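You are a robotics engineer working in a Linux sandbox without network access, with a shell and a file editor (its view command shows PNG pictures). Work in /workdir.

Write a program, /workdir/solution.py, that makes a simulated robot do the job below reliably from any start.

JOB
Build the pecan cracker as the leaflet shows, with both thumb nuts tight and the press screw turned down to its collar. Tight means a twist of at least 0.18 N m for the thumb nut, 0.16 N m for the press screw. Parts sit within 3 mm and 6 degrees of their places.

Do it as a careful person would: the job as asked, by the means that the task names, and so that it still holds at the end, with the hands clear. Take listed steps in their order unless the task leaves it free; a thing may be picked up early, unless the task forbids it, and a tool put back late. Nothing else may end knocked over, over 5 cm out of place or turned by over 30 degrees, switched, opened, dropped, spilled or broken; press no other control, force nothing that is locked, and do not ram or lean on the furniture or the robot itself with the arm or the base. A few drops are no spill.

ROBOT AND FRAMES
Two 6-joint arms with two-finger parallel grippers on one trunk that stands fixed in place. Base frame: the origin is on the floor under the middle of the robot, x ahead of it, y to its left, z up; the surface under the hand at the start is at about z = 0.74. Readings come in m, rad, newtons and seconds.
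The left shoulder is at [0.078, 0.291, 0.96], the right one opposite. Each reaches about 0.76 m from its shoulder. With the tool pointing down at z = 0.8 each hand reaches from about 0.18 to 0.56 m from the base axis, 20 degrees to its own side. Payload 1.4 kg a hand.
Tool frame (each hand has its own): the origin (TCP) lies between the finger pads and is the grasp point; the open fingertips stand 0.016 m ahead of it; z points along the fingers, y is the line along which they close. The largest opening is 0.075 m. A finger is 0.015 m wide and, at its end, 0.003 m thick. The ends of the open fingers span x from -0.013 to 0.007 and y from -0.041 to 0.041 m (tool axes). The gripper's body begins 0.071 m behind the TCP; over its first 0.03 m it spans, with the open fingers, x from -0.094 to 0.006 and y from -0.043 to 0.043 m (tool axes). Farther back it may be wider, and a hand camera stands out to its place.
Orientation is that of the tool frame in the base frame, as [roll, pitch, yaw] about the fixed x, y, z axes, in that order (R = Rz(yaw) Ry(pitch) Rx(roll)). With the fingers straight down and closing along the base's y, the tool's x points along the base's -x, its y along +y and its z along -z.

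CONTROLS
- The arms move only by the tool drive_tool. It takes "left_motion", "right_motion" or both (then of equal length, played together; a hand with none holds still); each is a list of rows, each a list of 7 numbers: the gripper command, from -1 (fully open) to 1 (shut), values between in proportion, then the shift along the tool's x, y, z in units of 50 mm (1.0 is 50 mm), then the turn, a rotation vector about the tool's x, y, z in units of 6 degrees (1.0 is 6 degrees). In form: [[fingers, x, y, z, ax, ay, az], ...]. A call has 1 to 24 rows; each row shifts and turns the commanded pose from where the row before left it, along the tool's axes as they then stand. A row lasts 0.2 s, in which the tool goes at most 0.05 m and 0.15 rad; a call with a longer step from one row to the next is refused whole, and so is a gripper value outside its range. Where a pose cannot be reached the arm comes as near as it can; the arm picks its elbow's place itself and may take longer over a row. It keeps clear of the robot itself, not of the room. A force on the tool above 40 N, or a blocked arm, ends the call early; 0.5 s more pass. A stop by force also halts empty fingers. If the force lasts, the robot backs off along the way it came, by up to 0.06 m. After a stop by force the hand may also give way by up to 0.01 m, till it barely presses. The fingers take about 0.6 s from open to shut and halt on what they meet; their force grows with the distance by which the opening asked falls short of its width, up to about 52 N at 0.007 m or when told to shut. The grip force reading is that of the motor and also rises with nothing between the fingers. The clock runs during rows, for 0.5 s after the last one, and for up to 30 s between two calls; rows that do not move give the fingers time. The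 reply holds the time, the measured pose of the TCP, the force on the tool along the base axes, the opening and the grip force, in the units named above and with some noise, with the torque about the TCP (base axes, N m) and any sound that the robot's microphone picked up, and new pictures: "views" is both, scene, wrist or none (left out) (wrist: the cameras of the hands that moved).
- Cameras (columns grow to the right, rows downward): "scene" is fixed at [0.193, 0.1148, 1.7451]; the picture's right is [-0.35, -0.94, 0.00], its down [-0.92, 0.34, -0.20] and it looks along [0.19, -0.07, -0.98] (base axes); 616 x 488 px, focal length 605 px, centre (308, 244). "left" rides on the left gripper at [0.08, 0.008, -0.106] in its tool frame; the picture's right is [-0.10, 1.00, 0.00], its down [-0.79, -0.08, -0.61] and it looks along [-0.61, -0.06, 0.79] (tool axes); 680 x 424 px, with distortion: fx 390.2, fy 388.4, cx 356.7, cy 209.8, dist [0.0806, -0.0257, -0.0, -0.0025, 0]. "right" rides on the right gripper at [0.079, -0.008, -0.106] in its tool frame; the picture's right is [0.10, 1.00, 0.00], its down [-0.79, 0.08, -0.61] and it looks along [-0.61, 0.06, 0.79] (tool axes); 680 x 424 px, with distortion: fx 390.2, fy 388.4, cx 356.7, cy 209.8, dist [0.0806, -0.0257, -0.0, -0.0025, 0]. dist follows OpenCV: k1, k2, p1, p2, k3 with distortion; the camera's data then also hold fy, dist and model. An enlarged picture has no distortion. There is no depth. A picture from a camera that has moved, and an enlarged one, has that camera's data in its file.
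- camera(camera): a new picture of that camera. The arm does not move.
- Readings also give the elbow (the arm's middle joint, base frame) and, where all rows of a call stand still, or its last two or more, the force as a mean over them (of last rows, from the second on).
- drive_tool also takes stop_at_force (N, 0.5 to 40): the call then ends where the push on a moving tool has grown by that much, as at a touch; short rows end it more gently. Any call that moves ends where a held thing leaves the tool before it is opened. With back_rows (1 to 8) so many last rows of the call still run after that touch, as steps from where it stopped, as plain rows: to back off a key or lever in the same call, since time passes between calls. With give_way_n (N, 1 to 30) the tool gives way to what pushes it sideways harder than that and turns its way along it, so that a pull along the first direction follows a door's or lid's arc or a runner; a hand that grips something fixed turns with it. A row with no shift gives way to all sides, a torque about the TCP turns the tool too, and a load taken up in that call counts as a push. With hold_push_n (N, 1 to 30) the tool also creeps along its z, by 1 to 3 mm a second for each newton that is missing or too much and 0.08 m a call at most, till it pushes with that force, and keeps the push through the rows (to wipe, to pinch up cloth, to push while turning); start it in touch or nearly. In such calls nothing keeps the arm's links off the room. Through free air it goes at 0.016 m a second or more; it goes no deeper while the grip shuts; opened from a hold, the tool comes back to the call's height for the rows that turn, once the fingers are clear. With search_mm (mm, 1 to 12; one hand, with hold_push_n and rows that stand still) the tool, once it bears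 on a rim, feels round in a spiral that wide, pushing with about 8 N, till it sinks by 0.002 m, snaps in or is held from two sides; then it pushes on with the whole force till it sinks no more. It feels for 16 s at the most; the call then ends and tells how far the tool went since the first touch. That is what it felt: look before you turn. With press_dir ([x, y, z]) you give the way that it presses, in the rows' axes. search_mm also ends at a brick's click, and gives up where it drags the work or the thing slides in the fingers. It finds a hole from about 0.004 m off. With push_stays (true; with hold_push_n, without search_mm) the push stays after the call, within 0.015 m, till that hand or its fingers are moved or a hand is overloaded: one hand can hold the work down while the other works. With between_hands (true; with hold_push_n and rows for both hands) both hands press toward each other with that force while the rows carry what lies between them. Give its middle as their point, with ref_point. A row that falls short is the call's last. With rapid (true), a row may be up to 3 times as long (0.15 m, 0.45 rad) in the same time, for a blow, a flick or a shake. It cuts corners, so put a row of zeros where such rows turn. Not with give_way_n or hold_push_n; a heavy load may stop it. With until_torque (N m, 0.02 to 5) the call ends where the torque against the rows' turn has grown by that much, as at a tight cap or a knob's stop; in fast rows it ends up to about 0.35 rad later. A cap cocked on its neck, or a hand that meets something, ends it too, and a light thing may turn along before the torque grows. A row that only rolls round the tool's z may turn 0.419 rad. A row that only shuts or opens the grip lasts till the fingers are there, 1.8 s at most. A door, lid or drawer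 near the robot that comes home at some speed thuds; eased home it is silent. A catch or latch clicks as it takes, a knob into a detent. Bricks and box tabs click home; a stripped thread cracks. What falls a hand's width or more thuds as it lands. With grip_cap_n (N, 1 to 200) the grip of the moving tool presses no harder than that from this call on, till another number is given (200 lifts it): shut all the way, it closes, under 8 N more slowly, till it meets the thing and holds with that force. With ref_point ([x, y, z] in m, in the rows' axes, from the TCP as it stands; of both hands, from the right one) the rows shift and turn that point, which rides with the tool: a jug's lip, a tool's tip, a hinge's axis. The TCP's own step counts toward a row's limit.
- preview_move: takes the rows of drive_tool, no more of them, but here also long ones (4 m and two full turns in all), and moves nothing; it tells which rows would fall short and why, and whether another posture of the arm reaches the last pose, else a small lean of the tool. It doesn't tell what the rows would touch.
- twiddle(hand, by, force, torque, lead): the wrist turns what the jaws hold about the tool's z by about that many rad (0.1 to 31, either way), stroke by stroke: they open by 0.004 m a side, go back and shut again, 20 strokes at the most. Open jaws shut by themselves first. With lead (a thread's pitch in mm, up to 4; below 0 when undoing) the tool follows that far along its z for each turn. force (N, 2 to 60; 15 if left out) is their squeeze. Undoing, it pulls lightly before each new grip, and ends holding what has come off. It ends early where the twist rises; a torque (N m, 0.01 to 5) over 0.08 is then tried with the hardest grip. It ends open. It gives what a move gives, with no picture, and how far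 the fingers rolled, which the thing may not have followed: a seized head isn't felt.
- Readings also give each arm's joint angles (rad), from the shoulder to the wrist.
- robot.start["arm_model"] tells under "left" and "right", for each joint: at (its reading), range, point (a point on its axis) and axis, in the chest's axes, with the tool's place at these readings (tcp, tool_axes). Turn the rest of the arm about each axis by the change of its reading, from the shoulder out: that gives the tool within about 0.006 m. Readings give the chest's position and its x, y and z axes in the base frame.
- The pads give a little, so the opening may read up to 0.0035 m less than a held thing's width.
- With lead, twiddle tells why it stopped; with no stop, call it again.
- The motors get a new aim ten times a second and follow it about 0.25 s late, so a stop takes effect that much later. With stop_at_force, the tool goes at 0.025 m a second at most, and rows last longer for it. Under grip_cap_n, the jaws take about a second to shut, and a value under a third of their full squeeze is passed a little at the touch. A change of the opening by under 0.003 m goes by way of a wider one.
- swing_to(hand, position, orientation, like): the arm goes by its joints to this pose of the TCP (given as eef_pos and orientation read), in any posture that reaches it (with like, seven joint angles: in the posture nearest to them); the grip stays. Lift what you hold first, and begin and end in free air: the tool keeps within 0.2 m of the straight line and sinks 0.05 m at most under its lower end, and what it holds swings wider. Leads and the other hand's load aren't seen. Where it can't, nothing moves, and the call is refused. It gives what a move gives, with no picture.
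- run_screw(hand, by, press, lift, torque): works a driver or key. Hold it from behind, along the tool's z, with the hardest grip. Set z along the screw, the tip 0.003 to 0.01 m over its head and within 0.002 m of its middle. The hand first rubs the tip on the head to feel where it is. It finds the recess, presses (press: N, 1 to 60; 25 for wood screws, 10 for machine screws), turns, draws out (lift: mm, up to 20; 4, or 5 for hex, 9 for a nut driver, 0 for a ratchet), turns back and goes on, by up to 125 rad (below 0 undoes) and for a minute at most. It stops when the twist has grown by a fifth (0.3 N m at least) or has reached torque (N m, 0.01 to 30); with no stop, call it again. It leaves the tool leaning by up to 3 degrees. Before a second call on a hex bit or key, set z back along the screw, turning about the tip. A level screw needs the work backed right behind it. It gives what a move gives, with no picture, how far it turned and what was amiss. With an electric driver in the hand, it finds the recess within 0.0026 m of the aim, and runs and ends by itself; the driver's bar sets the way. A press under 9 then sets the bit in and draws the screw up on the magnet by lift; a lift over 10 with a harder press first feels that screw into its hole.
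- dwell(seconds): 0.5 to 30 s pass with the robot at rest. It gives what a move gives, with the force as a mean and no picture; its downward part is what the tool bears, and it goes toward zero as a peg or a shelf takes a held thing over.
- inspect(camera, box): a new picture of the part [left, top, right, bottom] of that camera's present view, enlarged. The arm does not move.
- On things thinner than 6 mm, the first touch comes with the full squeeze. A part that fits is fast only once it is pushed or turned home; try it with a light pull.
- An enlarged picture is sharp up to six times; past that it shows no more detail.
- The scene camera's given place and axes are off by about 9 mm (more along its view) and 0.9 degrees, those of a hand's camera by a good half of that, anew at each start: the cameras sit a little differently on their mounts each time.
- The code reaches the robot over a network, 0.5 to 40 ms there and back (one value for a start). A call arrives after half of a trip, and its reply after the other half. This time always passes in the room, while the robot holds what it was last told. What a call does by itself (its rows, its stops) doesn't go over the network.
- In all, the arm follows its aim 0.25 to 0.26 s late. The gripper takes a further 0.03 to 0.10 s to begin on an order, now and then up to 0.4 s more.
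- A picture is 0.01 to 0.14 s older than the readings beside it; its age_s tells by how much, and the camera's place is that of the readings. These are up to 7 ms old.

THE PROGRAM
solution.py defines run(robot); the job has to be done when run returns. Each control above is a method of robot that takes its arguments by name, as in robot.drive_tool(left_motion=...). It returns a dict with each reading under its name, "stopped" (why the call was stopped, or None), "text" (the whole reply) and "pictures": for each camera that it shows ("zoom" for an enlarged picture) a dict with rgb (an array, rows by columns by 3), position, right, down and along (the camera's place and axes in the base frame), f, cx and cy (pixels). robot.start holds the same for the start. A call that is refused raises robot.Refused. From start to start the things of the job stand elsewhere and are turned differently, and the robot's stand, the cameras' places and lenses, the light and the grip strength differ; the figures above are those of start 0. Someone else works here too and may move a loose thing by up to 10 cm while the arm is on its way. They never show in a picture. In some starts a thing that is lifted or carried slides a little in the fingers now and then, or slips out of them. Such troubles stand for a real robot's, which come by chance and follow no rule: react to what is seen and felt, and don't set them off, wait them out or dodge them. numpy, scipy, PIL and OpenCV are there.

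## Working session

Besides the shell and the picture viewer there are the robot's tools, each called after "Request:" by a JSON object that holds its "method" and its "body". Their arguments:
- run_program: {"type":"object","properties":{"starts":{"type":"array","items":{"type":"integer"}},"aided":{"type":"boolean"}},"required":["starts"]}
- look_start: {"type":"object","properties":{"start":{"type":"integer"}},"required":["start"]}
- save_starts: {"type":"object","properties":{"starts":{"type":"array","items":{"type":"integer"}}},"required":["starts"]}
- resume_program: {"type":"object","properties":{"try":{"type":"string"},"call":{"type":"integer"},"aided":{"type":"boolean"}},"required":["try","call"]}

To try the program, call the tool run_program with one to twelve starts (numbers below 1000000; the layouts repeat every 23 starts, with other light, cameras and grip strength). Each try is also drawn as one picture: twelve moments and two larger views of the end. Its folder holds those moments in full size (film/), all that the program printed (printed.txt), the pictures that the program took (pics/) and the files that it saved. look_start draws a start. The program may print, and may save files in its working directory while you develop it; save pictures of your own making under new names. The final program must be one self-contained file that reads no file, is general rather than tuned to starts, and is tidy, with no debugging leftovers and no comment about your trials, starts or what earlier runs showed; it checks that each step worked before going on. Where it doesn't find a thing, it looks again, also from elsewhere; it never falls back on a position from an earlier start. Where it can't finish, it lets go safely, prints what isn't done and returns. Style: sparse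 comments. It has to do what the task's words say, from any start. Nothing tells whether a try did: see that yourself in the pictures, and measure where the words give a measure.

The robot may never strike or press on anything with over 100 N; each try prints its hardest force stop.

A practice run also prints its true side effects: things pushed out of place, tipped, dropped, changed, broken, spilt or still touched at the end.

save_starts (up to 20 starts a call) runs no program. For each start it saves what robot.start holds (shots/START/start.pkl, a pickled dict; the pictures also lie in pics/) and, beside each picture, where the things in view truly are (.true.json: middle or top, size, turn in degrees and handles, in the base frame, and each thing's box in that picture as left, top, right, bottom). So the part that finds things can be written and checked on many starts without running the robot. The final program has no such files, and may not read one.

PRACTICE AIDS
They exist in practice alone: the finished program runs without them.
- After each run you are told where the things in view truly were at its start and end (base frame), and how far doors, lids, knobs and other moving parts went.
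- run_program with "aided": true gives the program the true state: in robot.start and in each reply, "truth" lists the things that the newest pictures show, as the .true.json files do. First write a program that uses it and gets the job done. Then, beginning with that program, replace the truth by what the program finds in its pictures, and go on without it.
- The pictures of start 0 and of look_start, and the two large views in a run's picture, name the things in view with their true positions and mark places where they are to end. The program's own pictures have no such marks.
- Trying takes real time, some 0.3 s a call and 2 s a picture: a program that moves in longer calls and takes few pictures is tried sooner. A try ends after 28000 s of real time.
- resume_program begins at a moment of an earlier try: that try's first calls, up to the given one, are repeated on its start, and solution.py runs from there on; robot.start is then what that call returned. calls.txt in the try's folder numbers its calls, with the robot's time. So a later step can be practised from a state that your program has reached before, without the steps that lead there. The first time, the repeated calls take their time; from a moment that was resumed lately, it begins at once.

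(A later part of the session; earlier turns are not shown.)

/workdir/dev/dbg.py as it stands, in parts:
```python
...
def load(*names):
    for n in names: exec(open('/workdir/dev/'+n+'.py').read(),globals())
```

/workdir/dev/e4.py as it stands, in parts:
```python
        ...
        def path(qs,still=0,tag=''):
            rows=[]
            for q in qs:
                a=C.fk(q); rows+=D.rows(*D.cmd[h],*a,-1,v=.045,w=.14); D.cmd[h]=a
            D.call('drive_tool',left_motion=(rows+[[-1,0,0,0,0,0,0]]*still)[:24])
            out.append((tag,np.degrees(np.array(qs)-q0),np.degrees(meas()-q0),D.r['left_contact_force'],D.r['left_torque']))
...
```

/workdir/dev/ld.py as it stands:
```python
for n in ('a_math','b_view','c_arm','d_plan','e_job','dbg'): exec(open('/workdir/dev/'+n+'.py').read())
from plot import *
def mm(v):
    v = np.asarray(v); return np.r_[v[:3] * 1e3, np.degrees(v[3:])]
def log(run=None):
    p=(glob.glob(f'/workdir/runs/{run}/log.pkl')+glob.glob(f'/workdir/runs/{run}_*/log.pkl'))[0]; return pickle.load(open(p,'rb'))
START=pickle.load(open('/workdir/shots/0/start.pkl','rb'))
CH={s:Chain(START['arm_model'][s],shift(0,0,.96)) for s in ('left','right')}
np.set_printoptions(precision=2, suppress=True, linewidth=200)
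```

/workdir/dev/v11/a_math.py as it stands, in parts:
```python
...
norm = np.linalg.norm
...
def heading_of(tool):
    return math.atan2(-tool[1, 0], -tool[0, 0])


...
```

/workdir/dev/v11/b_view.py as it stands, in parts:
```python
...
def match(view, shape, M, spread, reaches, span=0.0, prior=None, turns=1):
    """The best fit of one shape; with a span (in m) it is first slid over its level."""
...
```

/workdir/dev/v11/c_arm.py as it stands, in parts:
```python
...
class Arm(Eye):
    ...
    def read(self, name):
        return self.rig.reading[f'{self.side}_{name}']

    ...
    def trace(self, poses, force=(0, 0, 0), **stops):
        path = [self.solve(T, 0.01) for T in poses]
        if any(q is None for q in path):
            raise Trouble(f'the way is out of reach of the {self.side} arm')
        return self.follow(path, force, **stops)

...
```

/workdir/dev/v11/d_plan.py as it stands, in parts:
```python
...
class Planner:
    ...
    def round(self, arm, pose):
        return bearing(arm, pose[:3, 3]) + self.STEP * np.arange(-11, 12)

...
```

View /workdir/runs/048_start37/film.png

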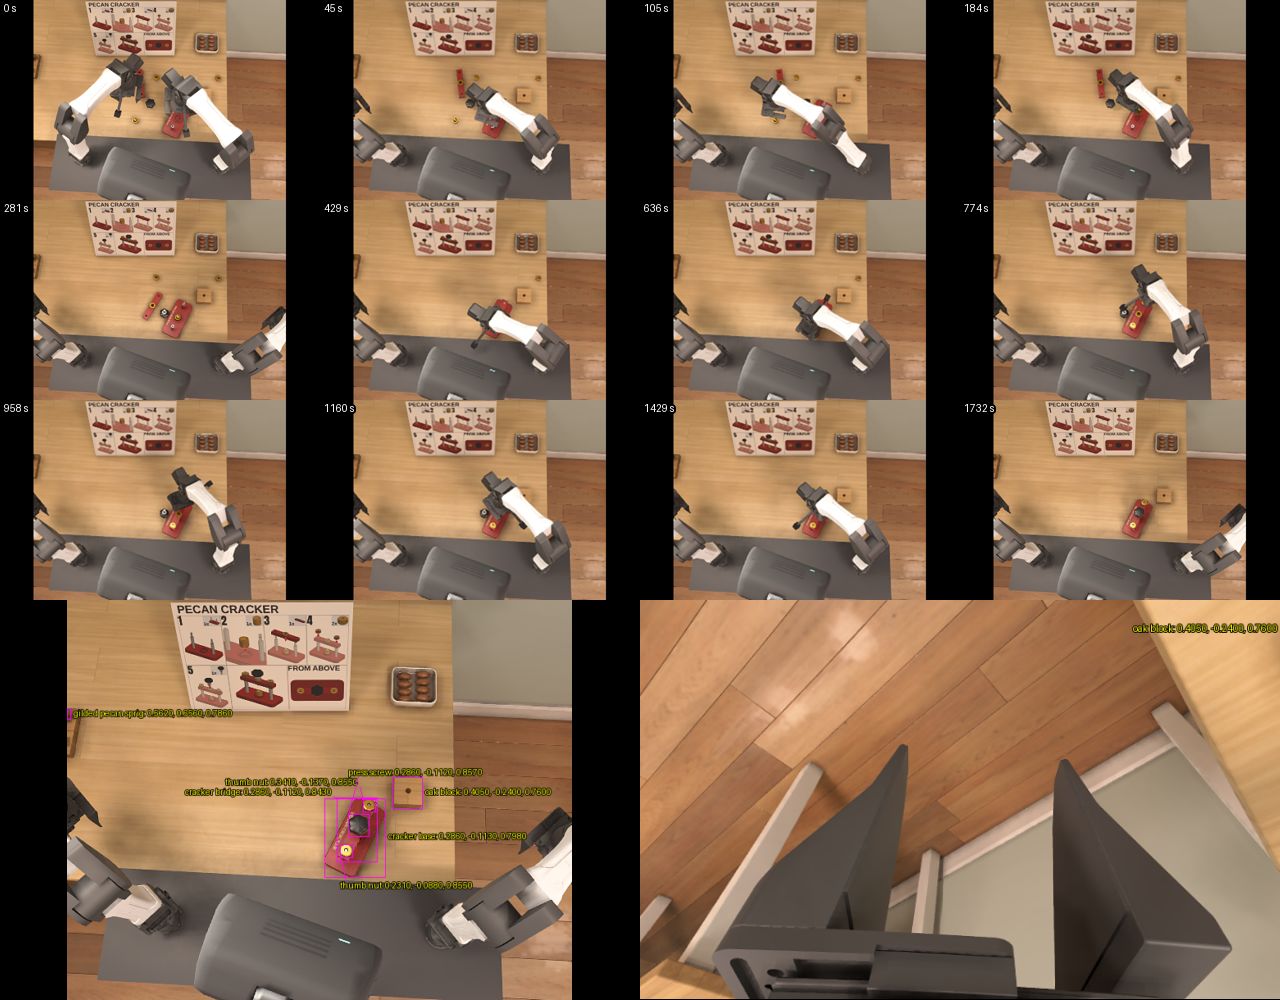

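```bash
cd /workdir/dev; sed -n 400,582p b_view.py
```

```text
            edges = Edges(shape, inv(M)[:3, 3], reach <= 3, near)
            if len(edges.X) < 6:
                self.M, self.score, self.seen, self.info = M, 0.0, 0, np.zeros((6, 6))
                return
            uv, n, t, ok = edges.in_picture(view, M)
            off, strength = edges.seek(view, uv, n, t, reach)
            found, target = ok & (strength > 0.012), uv + off[:, None] * n
            trust, c = found * edges.weight * np.clip(strength / 0.04, 0, 1), max(0.5, reach / 4)
            for power in (1, 1, 2, 2):
                P = apply(M, edges.X)
                uv = view.project(P)
                miss = np.sum((target - uv) * n, 1)
                pull = np.stack([np.sum((view.project(P + 1e-5 * a) - uv) * n, 1) / 1e-5 for a in M[:3, :3].T], 1)
                J = np.c_[pull, np.cross(edges.X, pull)]
                w = trust / (1 + (miss / c) ** 2) ** power / (2 * c) ** 2
                self.info = J.T @ (J * w[:, None])
                M = M @ twist(np.linalg.solve(self.info + stiff, J.T @ (w * miss) - stiff @ untwist(inv(self.prior) @ M)))
        hit = found & (np.abs(miss) < max(1, 0.00025 * view.f[0] / norm(M[:3, 3])))
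        self.M, self.seen = M, int(ok.sum())
        self.score = hit.sum() / max(self.seen, 1)

    def merit(self):
        """The score, lessened where few edge points show."""
        return self.score * min(self.seen / 45, 1)

    def evidence(self):
        """Edge points that are there, less those that are missing."""
        return self.seen * (2 * self.score - 1)


def slide(view, M, shape, span, blur):
    """Slides a shape over the picture to where its edges fit best."""
    edges = Edges(shape, inv(M)[:3, 3], False)
    uv, n, _, _ = edges.in_picture(view, M)
    steps, margin = np.arange(-span, span + 1, blur), span + 3 * blur
    corner, end = np.clip([uv.min(0) - margin, uv.max(0) + margin], 0, [view.w - 8, view.h - 8]).astype(int)
    grid = view.grid(corner, end - corner + 8)
    F, clear = cv2.GaussianBlur(tints(view.sample(grid)), (0, 0), blur), ~view.hidden(grid, 0, M[2, 3])[..., None]
    slopes = [np.pad(cv2.Sobel(F, -1, *d, scale=blur / 8) * clear, ((1, 1), (1, 1), (0, 0))) for d in ((1, 0), (0, 1))]
    moves = np.stack(np.meshgrid(steps, steps), -1).reshape(-1, 1, 2)
    at = np.clip(np.round(uv).astype(int) - corner + moves + 1, 0, end - corner + 9)
    gx, gy = (g[at[..., 1], at[..., 0], np.minimum(edges.kind, LIGHT)] for g in slopes)
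    score = np.clip((gx * n[:, 0] + gy * n[:, 1]) * edges.sign, 0, 0.04) @ edges.weight
    a, b = view.rays(uv.mean(0) + [(0, 0), moves[np.argmax(score), 0]])
    return rigid(rot(np.cross(a, b) / norm(a) / norm(b))) @ M


def match(view, shape, M, spread, reaches, span=0.0, prior=None, turns=1):
    """The best fit of one shape; with a span (in m) it is first slid over its level."""
    spread, fits = np.r_[spread[:5], spread[5] if shape.period else 0.001], []
    for k in range(turns):
        turn = rigid(rz(shape.period * k / turns))
        start = M @ turn
        if span:
            centre = apply(start, shape.height / 2 * UP)
            pixels = int(np.clip(span * view.f[0] / centre[2], 8, 90))
            slid = apply(slide(view, start, shape, pixels, 2 + pixels // 50), shape.height / 2 * UP)
            start = shift(*slid * (centre @ view.stated[2, :3]) / (slid @ view.stated[2, :3]) - centre) @ start
        fits.append(Fit(view, start, shape, spread, reaches, None if prior is None else prior @ turn))
    return max(fits, key=Fit.merit)


def refine(zoom, rough):
    """The best close fit, given some rough ones. A middling one is tried again from beside it."""
    best = {}
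    for x, y in ((0, 0), (0, 1), (0, -1), (1, 0), (-1, 0)):
        for shape, fit in rough:
            start = shift(0.003 * x, 0.003 * y) @ fit.M
            fit = match(zoom, shape, start, fit.spread, (12, 8, 5, 3, 3), 0, fit.prior, shape.TURNS[1])
            best[shape] = max(fit, best.get(shape, fit), key=Fit.evidence)
        shape = max(best, key=lambda s: best[s].merit())
        if not 0.25 < best[shape].score < 0.75:
            break
    return shape, best[shape]


def in_line(eye, point, z):
    return eye + (point - eye) * (z - eye[2]) / (point[2] - eye[2])


def lies(shape, kinds, eye, point, yaw, level):
    """The poses in which a part may rest on a level so that an eye sees its waist in line with a point."""
    for tilt, ways in kinds:
        for way in yaw + np.arange(ways) * 2 * np.pi / ways:
            pose = resting(shape, rz(way) @ rot([rad(tilt), 0, 0]), level * UP)
            yield shift(*in_line(eye, point, waist(shape, pose)[2]) - waist(shape, pose)) @ pose


def blobs(mask, wood, seen, share=0.55):
    """The pixels of each patch of a mask that has wood for most of its surroundings."""
    count, labels, stats, _ = cv2.connectedComponentsWithStats(mask.astype(np.uint8))
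    for k in range(1, count):
        x, y, w, h, area = stats[k]
        if area >= 10:
            n = 2 * int(np.clip(0.15 * math.sqrt(area), 2, 10)) + 1
            left, top = max(x - 2 * n, 0), max(y - 2 * n, 0)
            at = slice(top, y + h + 2 * n), slice(left, x + w + 2 * n)
            patch = labels[at] == k
            around = grow(patch, 2 * n + 1) & ~grow(patch, n) & seen[at]
            if np.sum(around & wood[at]) > share * around.sum():
                yield np.argwhere(patch)[:, ::-1] + [left, top]


class Colours:
    """Sorts a picture's pixels by how they differ from the table's wood."""

    def __init__(self, view, camera, table):
        self.view, self.camera, self.table = view, camera, table
        F, self.seen = tints(cv2.GaussianBlur(view.img, (0, 0), 0.7)), ~view.hidden(view.grid(), 0.003)
        X = self.ground(view.grid(step=4), 0)
        near = (np.abs(X[..., 0] - 0.42) < 0.22) & (np.abs(X[..., 1] - 0.1) < 0.4)
        sample = F[::4, ::4][near & self.seen[::4, ::4] & (F[::4, ::4, YELLOW] > 0.05) & (F[::4, ::4, LIGHT] > 1.35)]
        if len(sample) < 100:
            sample, self.seen = F[0], np.zeros_like(self.seen)
        usual = np.median(sample, 0)
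        red, _, yellow, light = np.moveaxis(F - usual, -1, 0)
        grey = F[..., WARM] < 0.6 * usual[WARM]
        self.paint = (red > 0.11) & (yellow < 0.01) & self.seen
        glint = (red < -0.035) & (light > 0.03) & (F[..., YELLOW] > 0.05)
        self.brass = ((yellow > 0.075) & (light > -0.3) | glint) & self.seen
        self.dark = (light < -0.08) & grey & self.seen
        self.pit = (light < cv2.medianBlur((100 + 100 * light).astype(np.uint8), 41) / 100 - 1.14) & self.seen
        self.pale = (light > -0.08) & (F[..., WARM] < 0.4 * usual[WARM]) & self.seen
        self.wood = ~grey & (light > -0.25) & ~self.paint & self.seen

    def ground(self, uv, z):
        rays, eye = self.view.rays(uv) @ self.camera[:3, :3].T, self.camera[:3, 3]
        return eye + rays * ((self.table + z - eye[2]) / np.minimum(rays[..., 2:], -0.05))

    def at(self, mask, X):
        """The mask's values at points of the room."""
        P = apply(inv(self.camera), X)
        uv = self.view.project(P)
        u, v = np.moveaxis(np.clip(uv, 0, [self.view.w - 1, self.view.h - 1]).astype(int), -1, 0)
        return mask[v, u] & self.view.inside(uv) & (P[..., 2] > 0.05)

    def sized(self, uv, z):
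        """The foot and the radius of a round thing that shows these pixels at a height."""
        place = self.ground(uv.mean(0), z)
        P = apply(inv(self.camera), place)
        return place - z * UP, math.sqrt(len(uv) / np.pi * P[2] / norm(P)) * P[2] / self.view.f[0]

    def suspects(self, strays=()):
        """Where the picture has the colours of a part: the shapes that it may be, and a first guess of the pose.
        Strays may also lie on the cracker."""
        found, brass = [], closed(self.brass, 5)
        for uv in blobs(closed(self.paint | self.brass, 9), self.wood, self.seen):
            if self.sized(uv, 0.016)[1] > 0.022 and self.paint[uv[:, 1], uv[:, 0]].mean() > 0.4:
                middle, sides, angle = cv2.minAreaRect(self.ground(uv[::3], 0.016)[:, :2].astype(np.float32))
                yaw = rad(angle) + np.pi / 2 * (sides[1] > sides[0])
                found.append(([Base] if min(sides) > 0.065 else [Bridge], rigid(rz(yaw), (*middle, self.table))))
                brass[uv[:, 1], uv[:, 0]] &= min(sides) > 0.05
        plain = self.wood & ~grow(self.paint | self.brass | self.dark & ~self.pit, 5)
        for mask, shapes, z, least, most in (
                (brass, [Cup, Nut] + [Bridge] * (Bridge in strays), 0.011, 0.0095, 0.022),
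                (opened(closed(self.dark, 5), 7), [Screw], 0.066, 0.012, 0.03),
                (self.pit, [Block], 0.04, 0.0038, 0.0068)):
            around, share, length = (plain, 0.95, 0.85) if Block in shapes else (self.wood, 0.55, 1.25)
            if set(shapes) & set(strays):
                around, least, most = self.wood | self.paint, 0.75 * least, 1.6 * most
            for uv in blobs(mask, around, self.seen, share):
                place, radius = self.sized(uv, z)
                if least < radius < most and norm(uv - uv.mean(0), axis=1).max() < length * math.sqrt(len(uv)):
                    found.append((shapes, shift(*place)))
        return [(shapes, T) for shapes, T in found if 0.16 < T[0, 3] < 0.78 and abs(T[1, 3]) < 0.58]


def fingertips(views, expected):
    """The pixels of the fingertips, from pictures with different backgrounds."""
    img, tips = np.percentile([v.img[..., 0] for v in views], 75, axis=0).astype(np.float32), []
    for u, v in expected.astype(int):
        window = img[v - 50:v + 70, u - 60:u + 60]
        dark = cv2.morphologyEx((window < 0.55 * np.percentile(window, 80)).astype(np.uint8), cv2.MORPH_OPEN, disc(3))
        labels = cv2.connectedComponents(dark)[1]
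        ys, xs = np.nonzero(labels == 1 + np.argmax(np.bincount(labels[-10:].ravel(), minlength=2)[1:]))
        if not len(ys):
            return None
        x, y = int(xs[ys < ys.min() + 3].mean() + u - 60), int(ys.min() + v - 50)
        patch = cv2.resize(cv2.getRectSubPix(img, (25, 21), (x, y + 2)), None, fx=8, fy=8, interpolation=cv2.INTER_CUBIC)
        ys, xs = np.nonzero(patch <= (np.median(patch[:40]) + np.percentile(patch, 3)) / 2)
        tips.append([(xs[ys < ys.min() + 24].mean() + 0.5) / 8 - 12.5 + x, ys.min() / 8 - 8.5 + y])
    return np.array(tips)
```

```bash
cd /workdir/runs; awk '$1>=157 && $1<=205' 048_start37/trace.txt | grep -v "KEPT\|lags" | sed -E 's/( [A-Za-z]+:[0-9.]+\/[0-9]+){3,}( [A-Za-z]+:[0-9.]+\/[0-9]+)/ ..\2/; s/ +/ /g; s/lag \[[^]]*\]//' | cut -c1-170; cd ../dev; cat > t64.py <<'E'
exec(open('ld.py').read())
import sys
L=log(sys.argv[1])['log']; side=sys.argv[2]
for n in range(int(sys.argv[3]),int(sys.argv[4])+1):
    e=L[n-1]; a=e['arms'][side]; r=e['r']
    print(n,e['name'],{k:(len(v) if 'motion' in k else v) for k,v in e['kw'].items() if k not in('position','orientation','like')},r['clock'],a['pose'][:3,3]*1e3,f"h{np.degrees(heading_of(a['pose'])):.0f}",np.degrees(a['q']).round(),r[side+'_contact_force'],r[side+'_gripper_width'])
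E
python3 t64.py 048_start37 left 180 205
```

```text
 157 exam right Cup:0.80/120 Cup:0.93/99 OK [ 298.31 -107.45 754.96] d [ 1.14 1.2 -2.95 -0.39 0.09 -0. ] 
 157 inspect model [ 0. 0. 18.] seen [ 0.57 1.56 15.05 -0.39 -0.07 -0. ]
 157 mount Bridge 0
 157 fetch Bridge T[ 297. -109. 830.]
 157 confirm left Bridge[475.78 85.88 736.27] -1.174
 157 overlook left . -1.174 Bridge[475.78 85.88 736.27]
 164 exam left Bridge:0.97/220 Bridge:0.97/220 OK [470.53 90.94 736.6 ] d [-5.25 5.07 0.33 0.14 0.01 0.74] 
 164 survey left .
 164 exam left Nut nothing 0.00 [350.22 90.56 739.91]
 165 exam left Nut:0.88/208 Nut:0.91/206 OK [507.26 12.4 737.46] d [ 0.52 -2.96 -2.45 0.12 -0. 6.15] 
 167 plan Grip(2.1 left p21 take-67 put-101 sw0)
 167 pick Bridge[470.54 90.92 736.6 ] Grip(2.1 left p21 take-67 put-101 sw0)
 173 exam left Bridge:0.99/215 Bridge:0.98/216 OK [469.7 89.98 736.03] d [-0.84 -0.94 -0.57 0.2 0.15 0.23] 
 173 settle 0.9 [-1.35 1.24 -1.52 0.49 0.63 -0.1 ]
 176 exam left Bridge:0.97/208 Bridge:0.97/208 OK [469.53 89.08 735.96] d [-0.19 -0.85 -0.06 0.19 0.13 -0.02] 
 179 settle 0.6 [ 0.41 -0.16 0.27 -0.13 0.1 -0.02]
 180 shut 200 0.0275 51.1
 181 insert Grip(2.1 left p21 take-67 put-101 sw0) 0
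 181 overlook left . -1.762
 185 sight left 0.90/115 True n1 [ 0.09 -0.92 -0.26 0.02 0.12 0.12] 
 186 exam left Bridge nothing 0.20 [306.37 -64.5 883.2 ]
 187 exam left Bridge:0.85/201 Bridge:0.82/201 OK [306.96 -62.52 878.54] d [ 0.59 1.97 -4.66 3.4 -0.13 -2.33] 
 191 sight left 0.97/116 True n1 [ 0.5 -0.78 1.17 -0.22 -0.02 0.3 ] 
 194 exam left Bridge:0.88/203 Bridge:0.89/202 OK [ 295.33 -103.46 859.17] d [ 0.33 1.92 -0.43 4.58 -0.76 -0.41] 
 195 sight left 0.97/117 True n1 [-0.11 -0.28 0.38 -0.09 0.06 0.14] 
 200 settle 0.7 [ 0.23 -0.02 0.38 -0.24 -0.05 0.05]
 201 sight left 0.98/89 True n1 [-0.14 0.16 -0. -0.1 0.13 0.14] 
 201 settle 0.7 [ 0.04 -0.23 0.42 -0.25 -0.1 -0.03]
 202 STOPPED drive_tool stopped in row 5 (left hand): the held thing left the tool; the commanded pose is now the measured one
 202 SOUND ['heard: thud']
 203 TROUBLE the left arm was stopped in row 5 (left hand): the held thing left the tool; the commanded pose is now the measured one
 203 recover left True
 205 recover right True
 205 mount Bridge 0
 205 fetch Bridge T[ 298. -109. 830.]
180 drive_tool {'left_motion': 4, 'grip_cap_n': 200} 244.8 [468.7   91.78 771.03] h-67 [ 26.  45.  90.  30.  75. -37.] [0.0, 0.9, 0.2] 0.0275
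181 drive_tool {'left_motion': 8} 247.0 [464.39  93.53 793.77] h-67 [ 26.  42.  89.  35.  75. -37.] [0.9, -0.5, -5.1] 0.0275
182 drive_tool {'left_motion': 9} 249.5 [459.51  91.81 864.27] h-67 [ 27.  37.  81.  49.  76. -37.] [0.3, 2.0, -5.3] 0.0274
183 drive_tool {'left_motion': 12} 252.4 [306.29 -68.71 917.79] h-101 [ 58.  41.  62.  72.  82. -41.] [-5.6, 7.1, -3.9] 0.0274
184 swing_to {'hand': 'left'} 253.1 [306.07 -68.76 918.05] h-101 [ 58.  41.  62.  72.  82. -41.] [-0.8, 0.8, -1.7] 0.0274
185 camera {'camera': 'left'} 253.1 [306.07 -68.76 918.05] h-101 [ 58.  41.  62.  72.  82. -41.] [-0.8, 0.8, -1.7] 0.0274
186 camera {'camera': 'left'} 253.1 [306.22 -68.63 918.14] h-101 [ 58.  41.  62.  72.  82. -41.] [-0.8, 0.8, -1.7] 0.0274
187 inspect {'camera': 'left', 'box': [74, 0, 641, 353]} 253.1 [306.22 -68.63 918.14] h-101 [ 58.  41.  62.  72.  82. -41.] [-0.8, 0.8, -1.7] 0.0274
188 drive_tool {'left_motion': 8} 255.7 [ 296.01 -101.71  912.78] h-98 [ 58.  35.  73.  55.  73. -36.] [3.8, -8.2, -1.2] 0.0274
189 swing_to {'hand': 'left'} 256.5 [ 296.01 -101.26  911.75] h-98 [ 58.  35.  73.  55.  74. -36.] [-1.1, 1.1, -3.4] 0.0274
190 drive_tool {'left_motion': 3} 257.6 [ 295.71 -101.47  910.67] h-98 [ 58.  35.  74.  55.  73. -36.] [5.0, -6.5, -1.3] 0.0274
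191 camera {'camera': 'left'} 257.6 [ 295.71 -101.47  910.67] h-98 [ 58.  35.  74.  55.  73. -36.] [5.0, -6.5, -1.3] 0.0274
192 drive_tool {'left_motion': 4} 259.0 [ 295.88 -102.09  899.53] h-98 [ 58.  35.  76.  52.  73. -36.] [5.4, -7.2, -1.3] 0.0274
193 camera {'camera': 'left'} 259.0 [ 295.88 -102.09  899.53] h-98 [ 58.  35.  76.  52.  73. -36.] [5.4, -7.2, -1.3] 0.0274
194 inspect {'camera': 'left', 'box': [73, 0, 640, 353]} 259.0 [ 295.88 -102.09  899.53] h-98 [ 58.  35.  76.  52.  73. -36.] [5.4, -7.2, -1.3] 0.0274
195 camera {'camera': 'left'} 259.0 [ 295.88 -102.09  899.53] h-98 [ 58.  35.  76.  52.  73. -36.] [5.4, -7.2, -1.3] 0.0274
196 drive_tool {'left_motion': 6} 261.0 [296.23 -98.74 897.26] h-98 [ 56.  31.  84.  44.  70. -36.] [2.1, -3.0, -2.1] 0.0272
197 drive_tool {'left_motion': 6} 262.7 [ 297.89 -102.49  898.69] h-98 [ 57.  31.  84.  43.  70. -36.] [3.8, -3.6, -2.2] 0.0272
198 drive_tool {'left_motion': 6} 264.4 [ 298.64 -104.81  901.6 ] h-98 [ 56.  31.  84.  43.  70. -36.] [4.9, -5.1, 0.2] 0.0272
199 drive_tool {'left_motion': 6} 266.1 [ 298.3  -103.98  896.09] h-98 [ 57.  31.  84.  43.  70. -36.] [-0.8, 1.5, -1.6] 0.0272
200 drive_tool {'left_motion': 6} 267.9 [ 298.64 -104.24  900.81] h-98 [ 56.  31.  84.  43.  70. -35.] [0.9, -1.9, -2.4] 0.0272
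201 camera {'camera': 'left'} 267.9 [ 298.64 -104.24  900.81] h-98 [ 56.  31.  84.  43.  70. -35.] [0.9, -1.9, -2.4] 0.0272
202 drive_tool {'left_motion': 7} 269.4 [ 298.66 -104.    895.35] h-98 [ 57.  32.  84.  42.  70. -36.] [0.7, 0.3, -0.8] 0.0001
203 swing_to {'hand': 'left'} 270.2 [ 298.56 -104.09  895.45] h-98 [ 57.  32.  84.  42.  70. -36.] [-0.7, 1.9, -1.4] 0.0001
204 swing_to {'hand': 'left'} 270.9 [ 298.84 -104.07  895.54] h-98 [ 57.  32.  84.  42.  70. -36.] [-0.7, 1.6, -1.8] 0.0001
205 drive_tool {'left_motion': 2, 'grip_cap_n': 200} 272.0 [ 298.65 -104.17  895.64] h-98 [ 57.  32.  84.  42.  70. -36.] [-0.7, 0.3, -0.3] 0.0398
```

```bash
cd /workdir/dev; cat > t65.py <<'E'
exec(open('ld.py').read())
import re,os
tot={}
for d in sorted(glob.glob('/workdir/runs/04[123578]_*')+glob.glob('/workdir/runs/03[78]_*')):
    if not os.path.exists(d+'/log.pkl'): continue
    L=pickle.load(open(d+'/log.pkl','rb'))['log']; shape=None; shut=0; held=False
    for l in open(d+'/trace.txt'):
        w=l.split()
        if len(w)<2 or not w[0].isdigit(): continue
        n=int(w[0])
        if w[1]=='pick': shape=re.match('[A-Za-z]+',w[2])[0]; tot[shape]=tot.get(shape,0)+1; picking=True
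        if w[1]=='shut' and shape and picking: shut=n; held=True; picking=False
        if w[1]=='let_go': held=False
        if held and w[1]=='exam' and ' OK ' in l and ' d [' in l:
            v=np.array(l.split(' d [')[1].split(']')[0].split(),float)
            if norm(v[:3])>2.5 or norm(v[3:5])>3.5: print(d[-11:],n,shape,'slid',v)
        if 'TROUBLE' in l and ('left the tool' in l or 'not between' in l):
            side='left' if 'left arm' in l else 'right'; held=False
            print(d[-11:],n,shape,'OUT calls after shut',n-shut,'secs',round(L[n-2]['r']['clock']-L[shut-1]['r']['clock'],1),'moved',(L[n-1]['arms'][side]['pose'][:3,3]-L[shut-1]['arms'][side]['pose'][:3,3])*1e3)
print(tot)
E
python3 t65.py
```

```text
037_start25 525 Screw slid [ 0.14 -0.44 -0.11  3.26 20.3  55.82]
037_start26 117 Bridge OUT calls after shut 3 secs 5.2 moved [ -0.23   0.35 137.99]
037_start26 191 Nut OUT calls after shut 3 secs 4.4 moved [  2.07  -2.54 100.88]
037_start26 216 Nut OUT calls after shut 3 secs 4.3 moved [ 0.82 -1.07 86.03]
037_start26 254 Nut slid [ 2.28 -0.32 -1.72 -1.56 -2.61 14.59]
037_start32 220 Nut OUT calls after shut 3 secs 5.6 moved [  0.7   -0.48 144.53]
037_start32 249 Nut slid [-0.06  0.67 -1.05 -7.59  7.25 10.58]
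037_start32 407 Nut slid [ 0.69  2.03 -0.36  5.66 13.58 -2.48]
037_start32 442 Nut slid [ 1.17 -0.23  1.17  4.38  5.05  2.79]
037_start32 448 Nut slid [ 3.94 -2.67 -1.21  1.11  0.74  3.37]
037_start32 485 Nut slid [-0.51  1.59 -1.69 -4.17  8.22 10.44]
037_start34 369 Nut OUT calls after shut 3 secs 5.9 moved [ -4.18   0.26 154.35]
038_start26 351 Nut slid [-0.35  0.73 -0.56 -5.01  5.09 11.02]
038_start26 495 Nut OUT calls after shut 151 secs 303.3 moved [-90.51 128.19 113.1 ]
038_start32 395 Nut slid [-1.18  2.12 -1.73 -2.93  2.69  9.2 ]
038_start34 94 Cup slid [-2.51  0.73  1.23  0.78  0.64 -0.01]
038_start34 152 Cup OUT calls after shut 12 secs 18.1 moved [  17.64 -241.33   43.14]
038_start34 177 Cup OUT calls after shut 3 secs 3.5 moved [-0.13  0.6  29.9 ]
038_start34 698 Screw slid [-1.84  1.13  0.19 -8.07 19.83 55.78]
042_start14 372 Nut slid [ 0.97 -0.01  1.27 -4.73  4.77 11.8 ]
042_start15 186 Nut slid [-0.3   0.32 -0.05  2.09 -5.06 14.25]
043_start16 574 Screw slid [-0.02  0.09  0.09  7.86  4.   59.31]
043_start17 414 Nut OUT calls after shut 6 secs 6.6 moved [-26.77 -43.45  58.52]
043_start17 452 Nut slid [-0.03 -0.04  0.21  0.41 -3.97 -0.71]
043_start17 481 Nut slid [ -0.39   0.26  -4.6    1.84 -14.66   2.51]
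043_start17 1093 Nut OUT calls after shut 6 secs 5.0 moved [-1.01 -3.03 68.24]
043_start17 1715 Nut OUT calls after shut 2 secs 2.9 moved [ 0.2  -0.52 30.82]
043_start17 2042 Nut OUT calls after shut 2 secs 2.7 moved [ 0.83  1.29 30.48]
043_start18 119 Bridge OUT calls after shut 3 secs 4.6 moved [-0.58 -0.5  66.34]
043_start18 144 Bridge OUT calls after shut 3 secs 3.3 moved [ 0.73 -0.11 28.92]
043_start18 230 Nut slid [-3.51 -2.4  -0.81  1.32 -2.11  0.26]
043_start18 438 Nut slid [-0.84  2.31 -0.52  0.13  0.98  3.45]
043_start18 444 Nut slid [-0.26  0.58 -2.69 -1.26 -0.04  2.5 ]
043_start18 646 Screw slid [ 0.4   1.08  0.12 -4.55  8.68 59.41]
043_start19 215 Nut slid [-1.15  0.72 -0.32 -1.11  3.83 11.95]
043_start19 546 Nut OUT calls after shut 165 secs 317.2 moved [249.72  74.16 111.08]
045_start21 106 Cup slid [ 1.37 -0.86 -2.24  1.34  1.14  0.  ]
045_start22 369 Nut slid [ 0.79 -5.27 -0.31  1.59 -0.22 -1.25]
045_start22 376 Nut slid [-2.61  1.63  0.55  0.39  1.54  1.3 ]
045_start22 602 Screw slid [-0.23  0.94 -0.01  5.93 27.24 53.1 ]
045_start40 182 Bridge OUT calls after shut 5 secs 10.5 moved [ -58.46 -208.72   71.41]
045_start40 739 Screw OUT calls after shut 2 secs 3.0 moved [ 1.67 -0.63 32.72]
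045_start40 785 Screw slid [  0.63   0.04   0.44  15.24 -12.2   56.69]
047_start23 106 Cup OUT calls after shut 12 secs 16.2 moved [123.25 -35.96  58.26]
047_start23 156 Cup slid [ 1.57 -0.64 -2.42  0.42  1.92  0.01]
047_start23 176 Cup slid [-2.41  0.88  2.01  0.46  1.51 -0.02]
047_start23 291 Nut OUT calls after shut 2 secs 2.3 moved [ 0.32 -0.03 31.63]
047_start23 321 Nut slid [-0.09 -0.38 -2.94  2.11 -0.51  1.88]
047_start27 396 Nut slid [ 1.21 -0.72 -2.58  2.13 -2.17 14.16]
047_start27 404 Nut slid [ 0.4   0.68 -3.38  0.7  -0.45 14.15]
047_start28 206 Nut slid [-0.66  0.6  -0.88 -2.78  4.42 13.83]
047_start28 559 Screw slid [-0.15  0.61 -0.04 -5.2  12.98 58.23]
048_start29 204 Nut slid [ 1.47 -1.16 -0.82  3.32 -1.51 15.03]
048_start29 691 Screw slid [ 0.87  0.25  0.2   7.09  3.8  59.22]
048_start30 162 Bridge slid [ 1.15  2.22 -1.71  1.12 -1.87 -7.96]
048_start30 387 Nut OUT calls after shut 4 secs 5.0 moved [-0.78  2.2  64.48]
048_start35 206 Nut slid [-0.82  0.48 -0.16  1.36  6.93 13.59]
048_start36 155 Bridge OUT calls after shut 3 secs 3.3 moved [-1.72 -0.06 31.61]
048_start36 186 Bridge OUT calls after shut 4 secs 5.4 moved [-5.42 -0.16 91.93]
048_start36 765 Screw OUT calls after shut 2 secs 2.4 moved [ 0.06 -1.22 29.44]
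048_start36 798 Screw OUT calls after shut 2 secs 2.8 moved [ 1.68  1.94 30.67]
048_start37 187 Bridge slid [ 0.59  1.97 -4.66  3.4  -0.13 -2.33]
048_start37 194 Bridge slid [ 0.33  1.92 -0.43  4.58 -0.76 -0.41]
048_start37 203 Bridge OUT calls after shut 23 secs 24.6 moved [-170.14 -195.87  124.42]
048_start37 300 Nut slid [-0.91  0.58 -0.71 -7.23  5.05 11.53]
048_start37 461 Nut OUT calls after shut 2 secs 2.4 moved [ 0.29  0.71 29.33]
048_start37 499 Nut slid [-0.01 -0.18  0.18 -4.03  2.82 13.88]
048_start38 414 Nut slid [-0.79  0.12  0.82 -3.77  7.98 10.74]
048_start48 533 Screw slid [ 0.51  0.45  0.03  3.37 20.05 56.07]
048_start49 213 Nut slid [ 1.86  1.08 -1.85  0.14 -0.57 -0.77]
048_start49 379 Nut slid [ 0.09  0.34  0.45 -3.22  3.58 11.72]
048_start55 249 Nut slid [-0.53  0.56 -1.32 -4.55  3.92 12.32]
048_start55 632 Screw slid [ 0.21 -0.09  0.27  9.2   7.06 58.94]
048_start57 407 Nut slid [-0.98  2.67 -1.97 -0.58  1.1  13.18]
{'Cup': 41, 'Bridge': 46, 'Nut': 125, 'Screw': 44}
```

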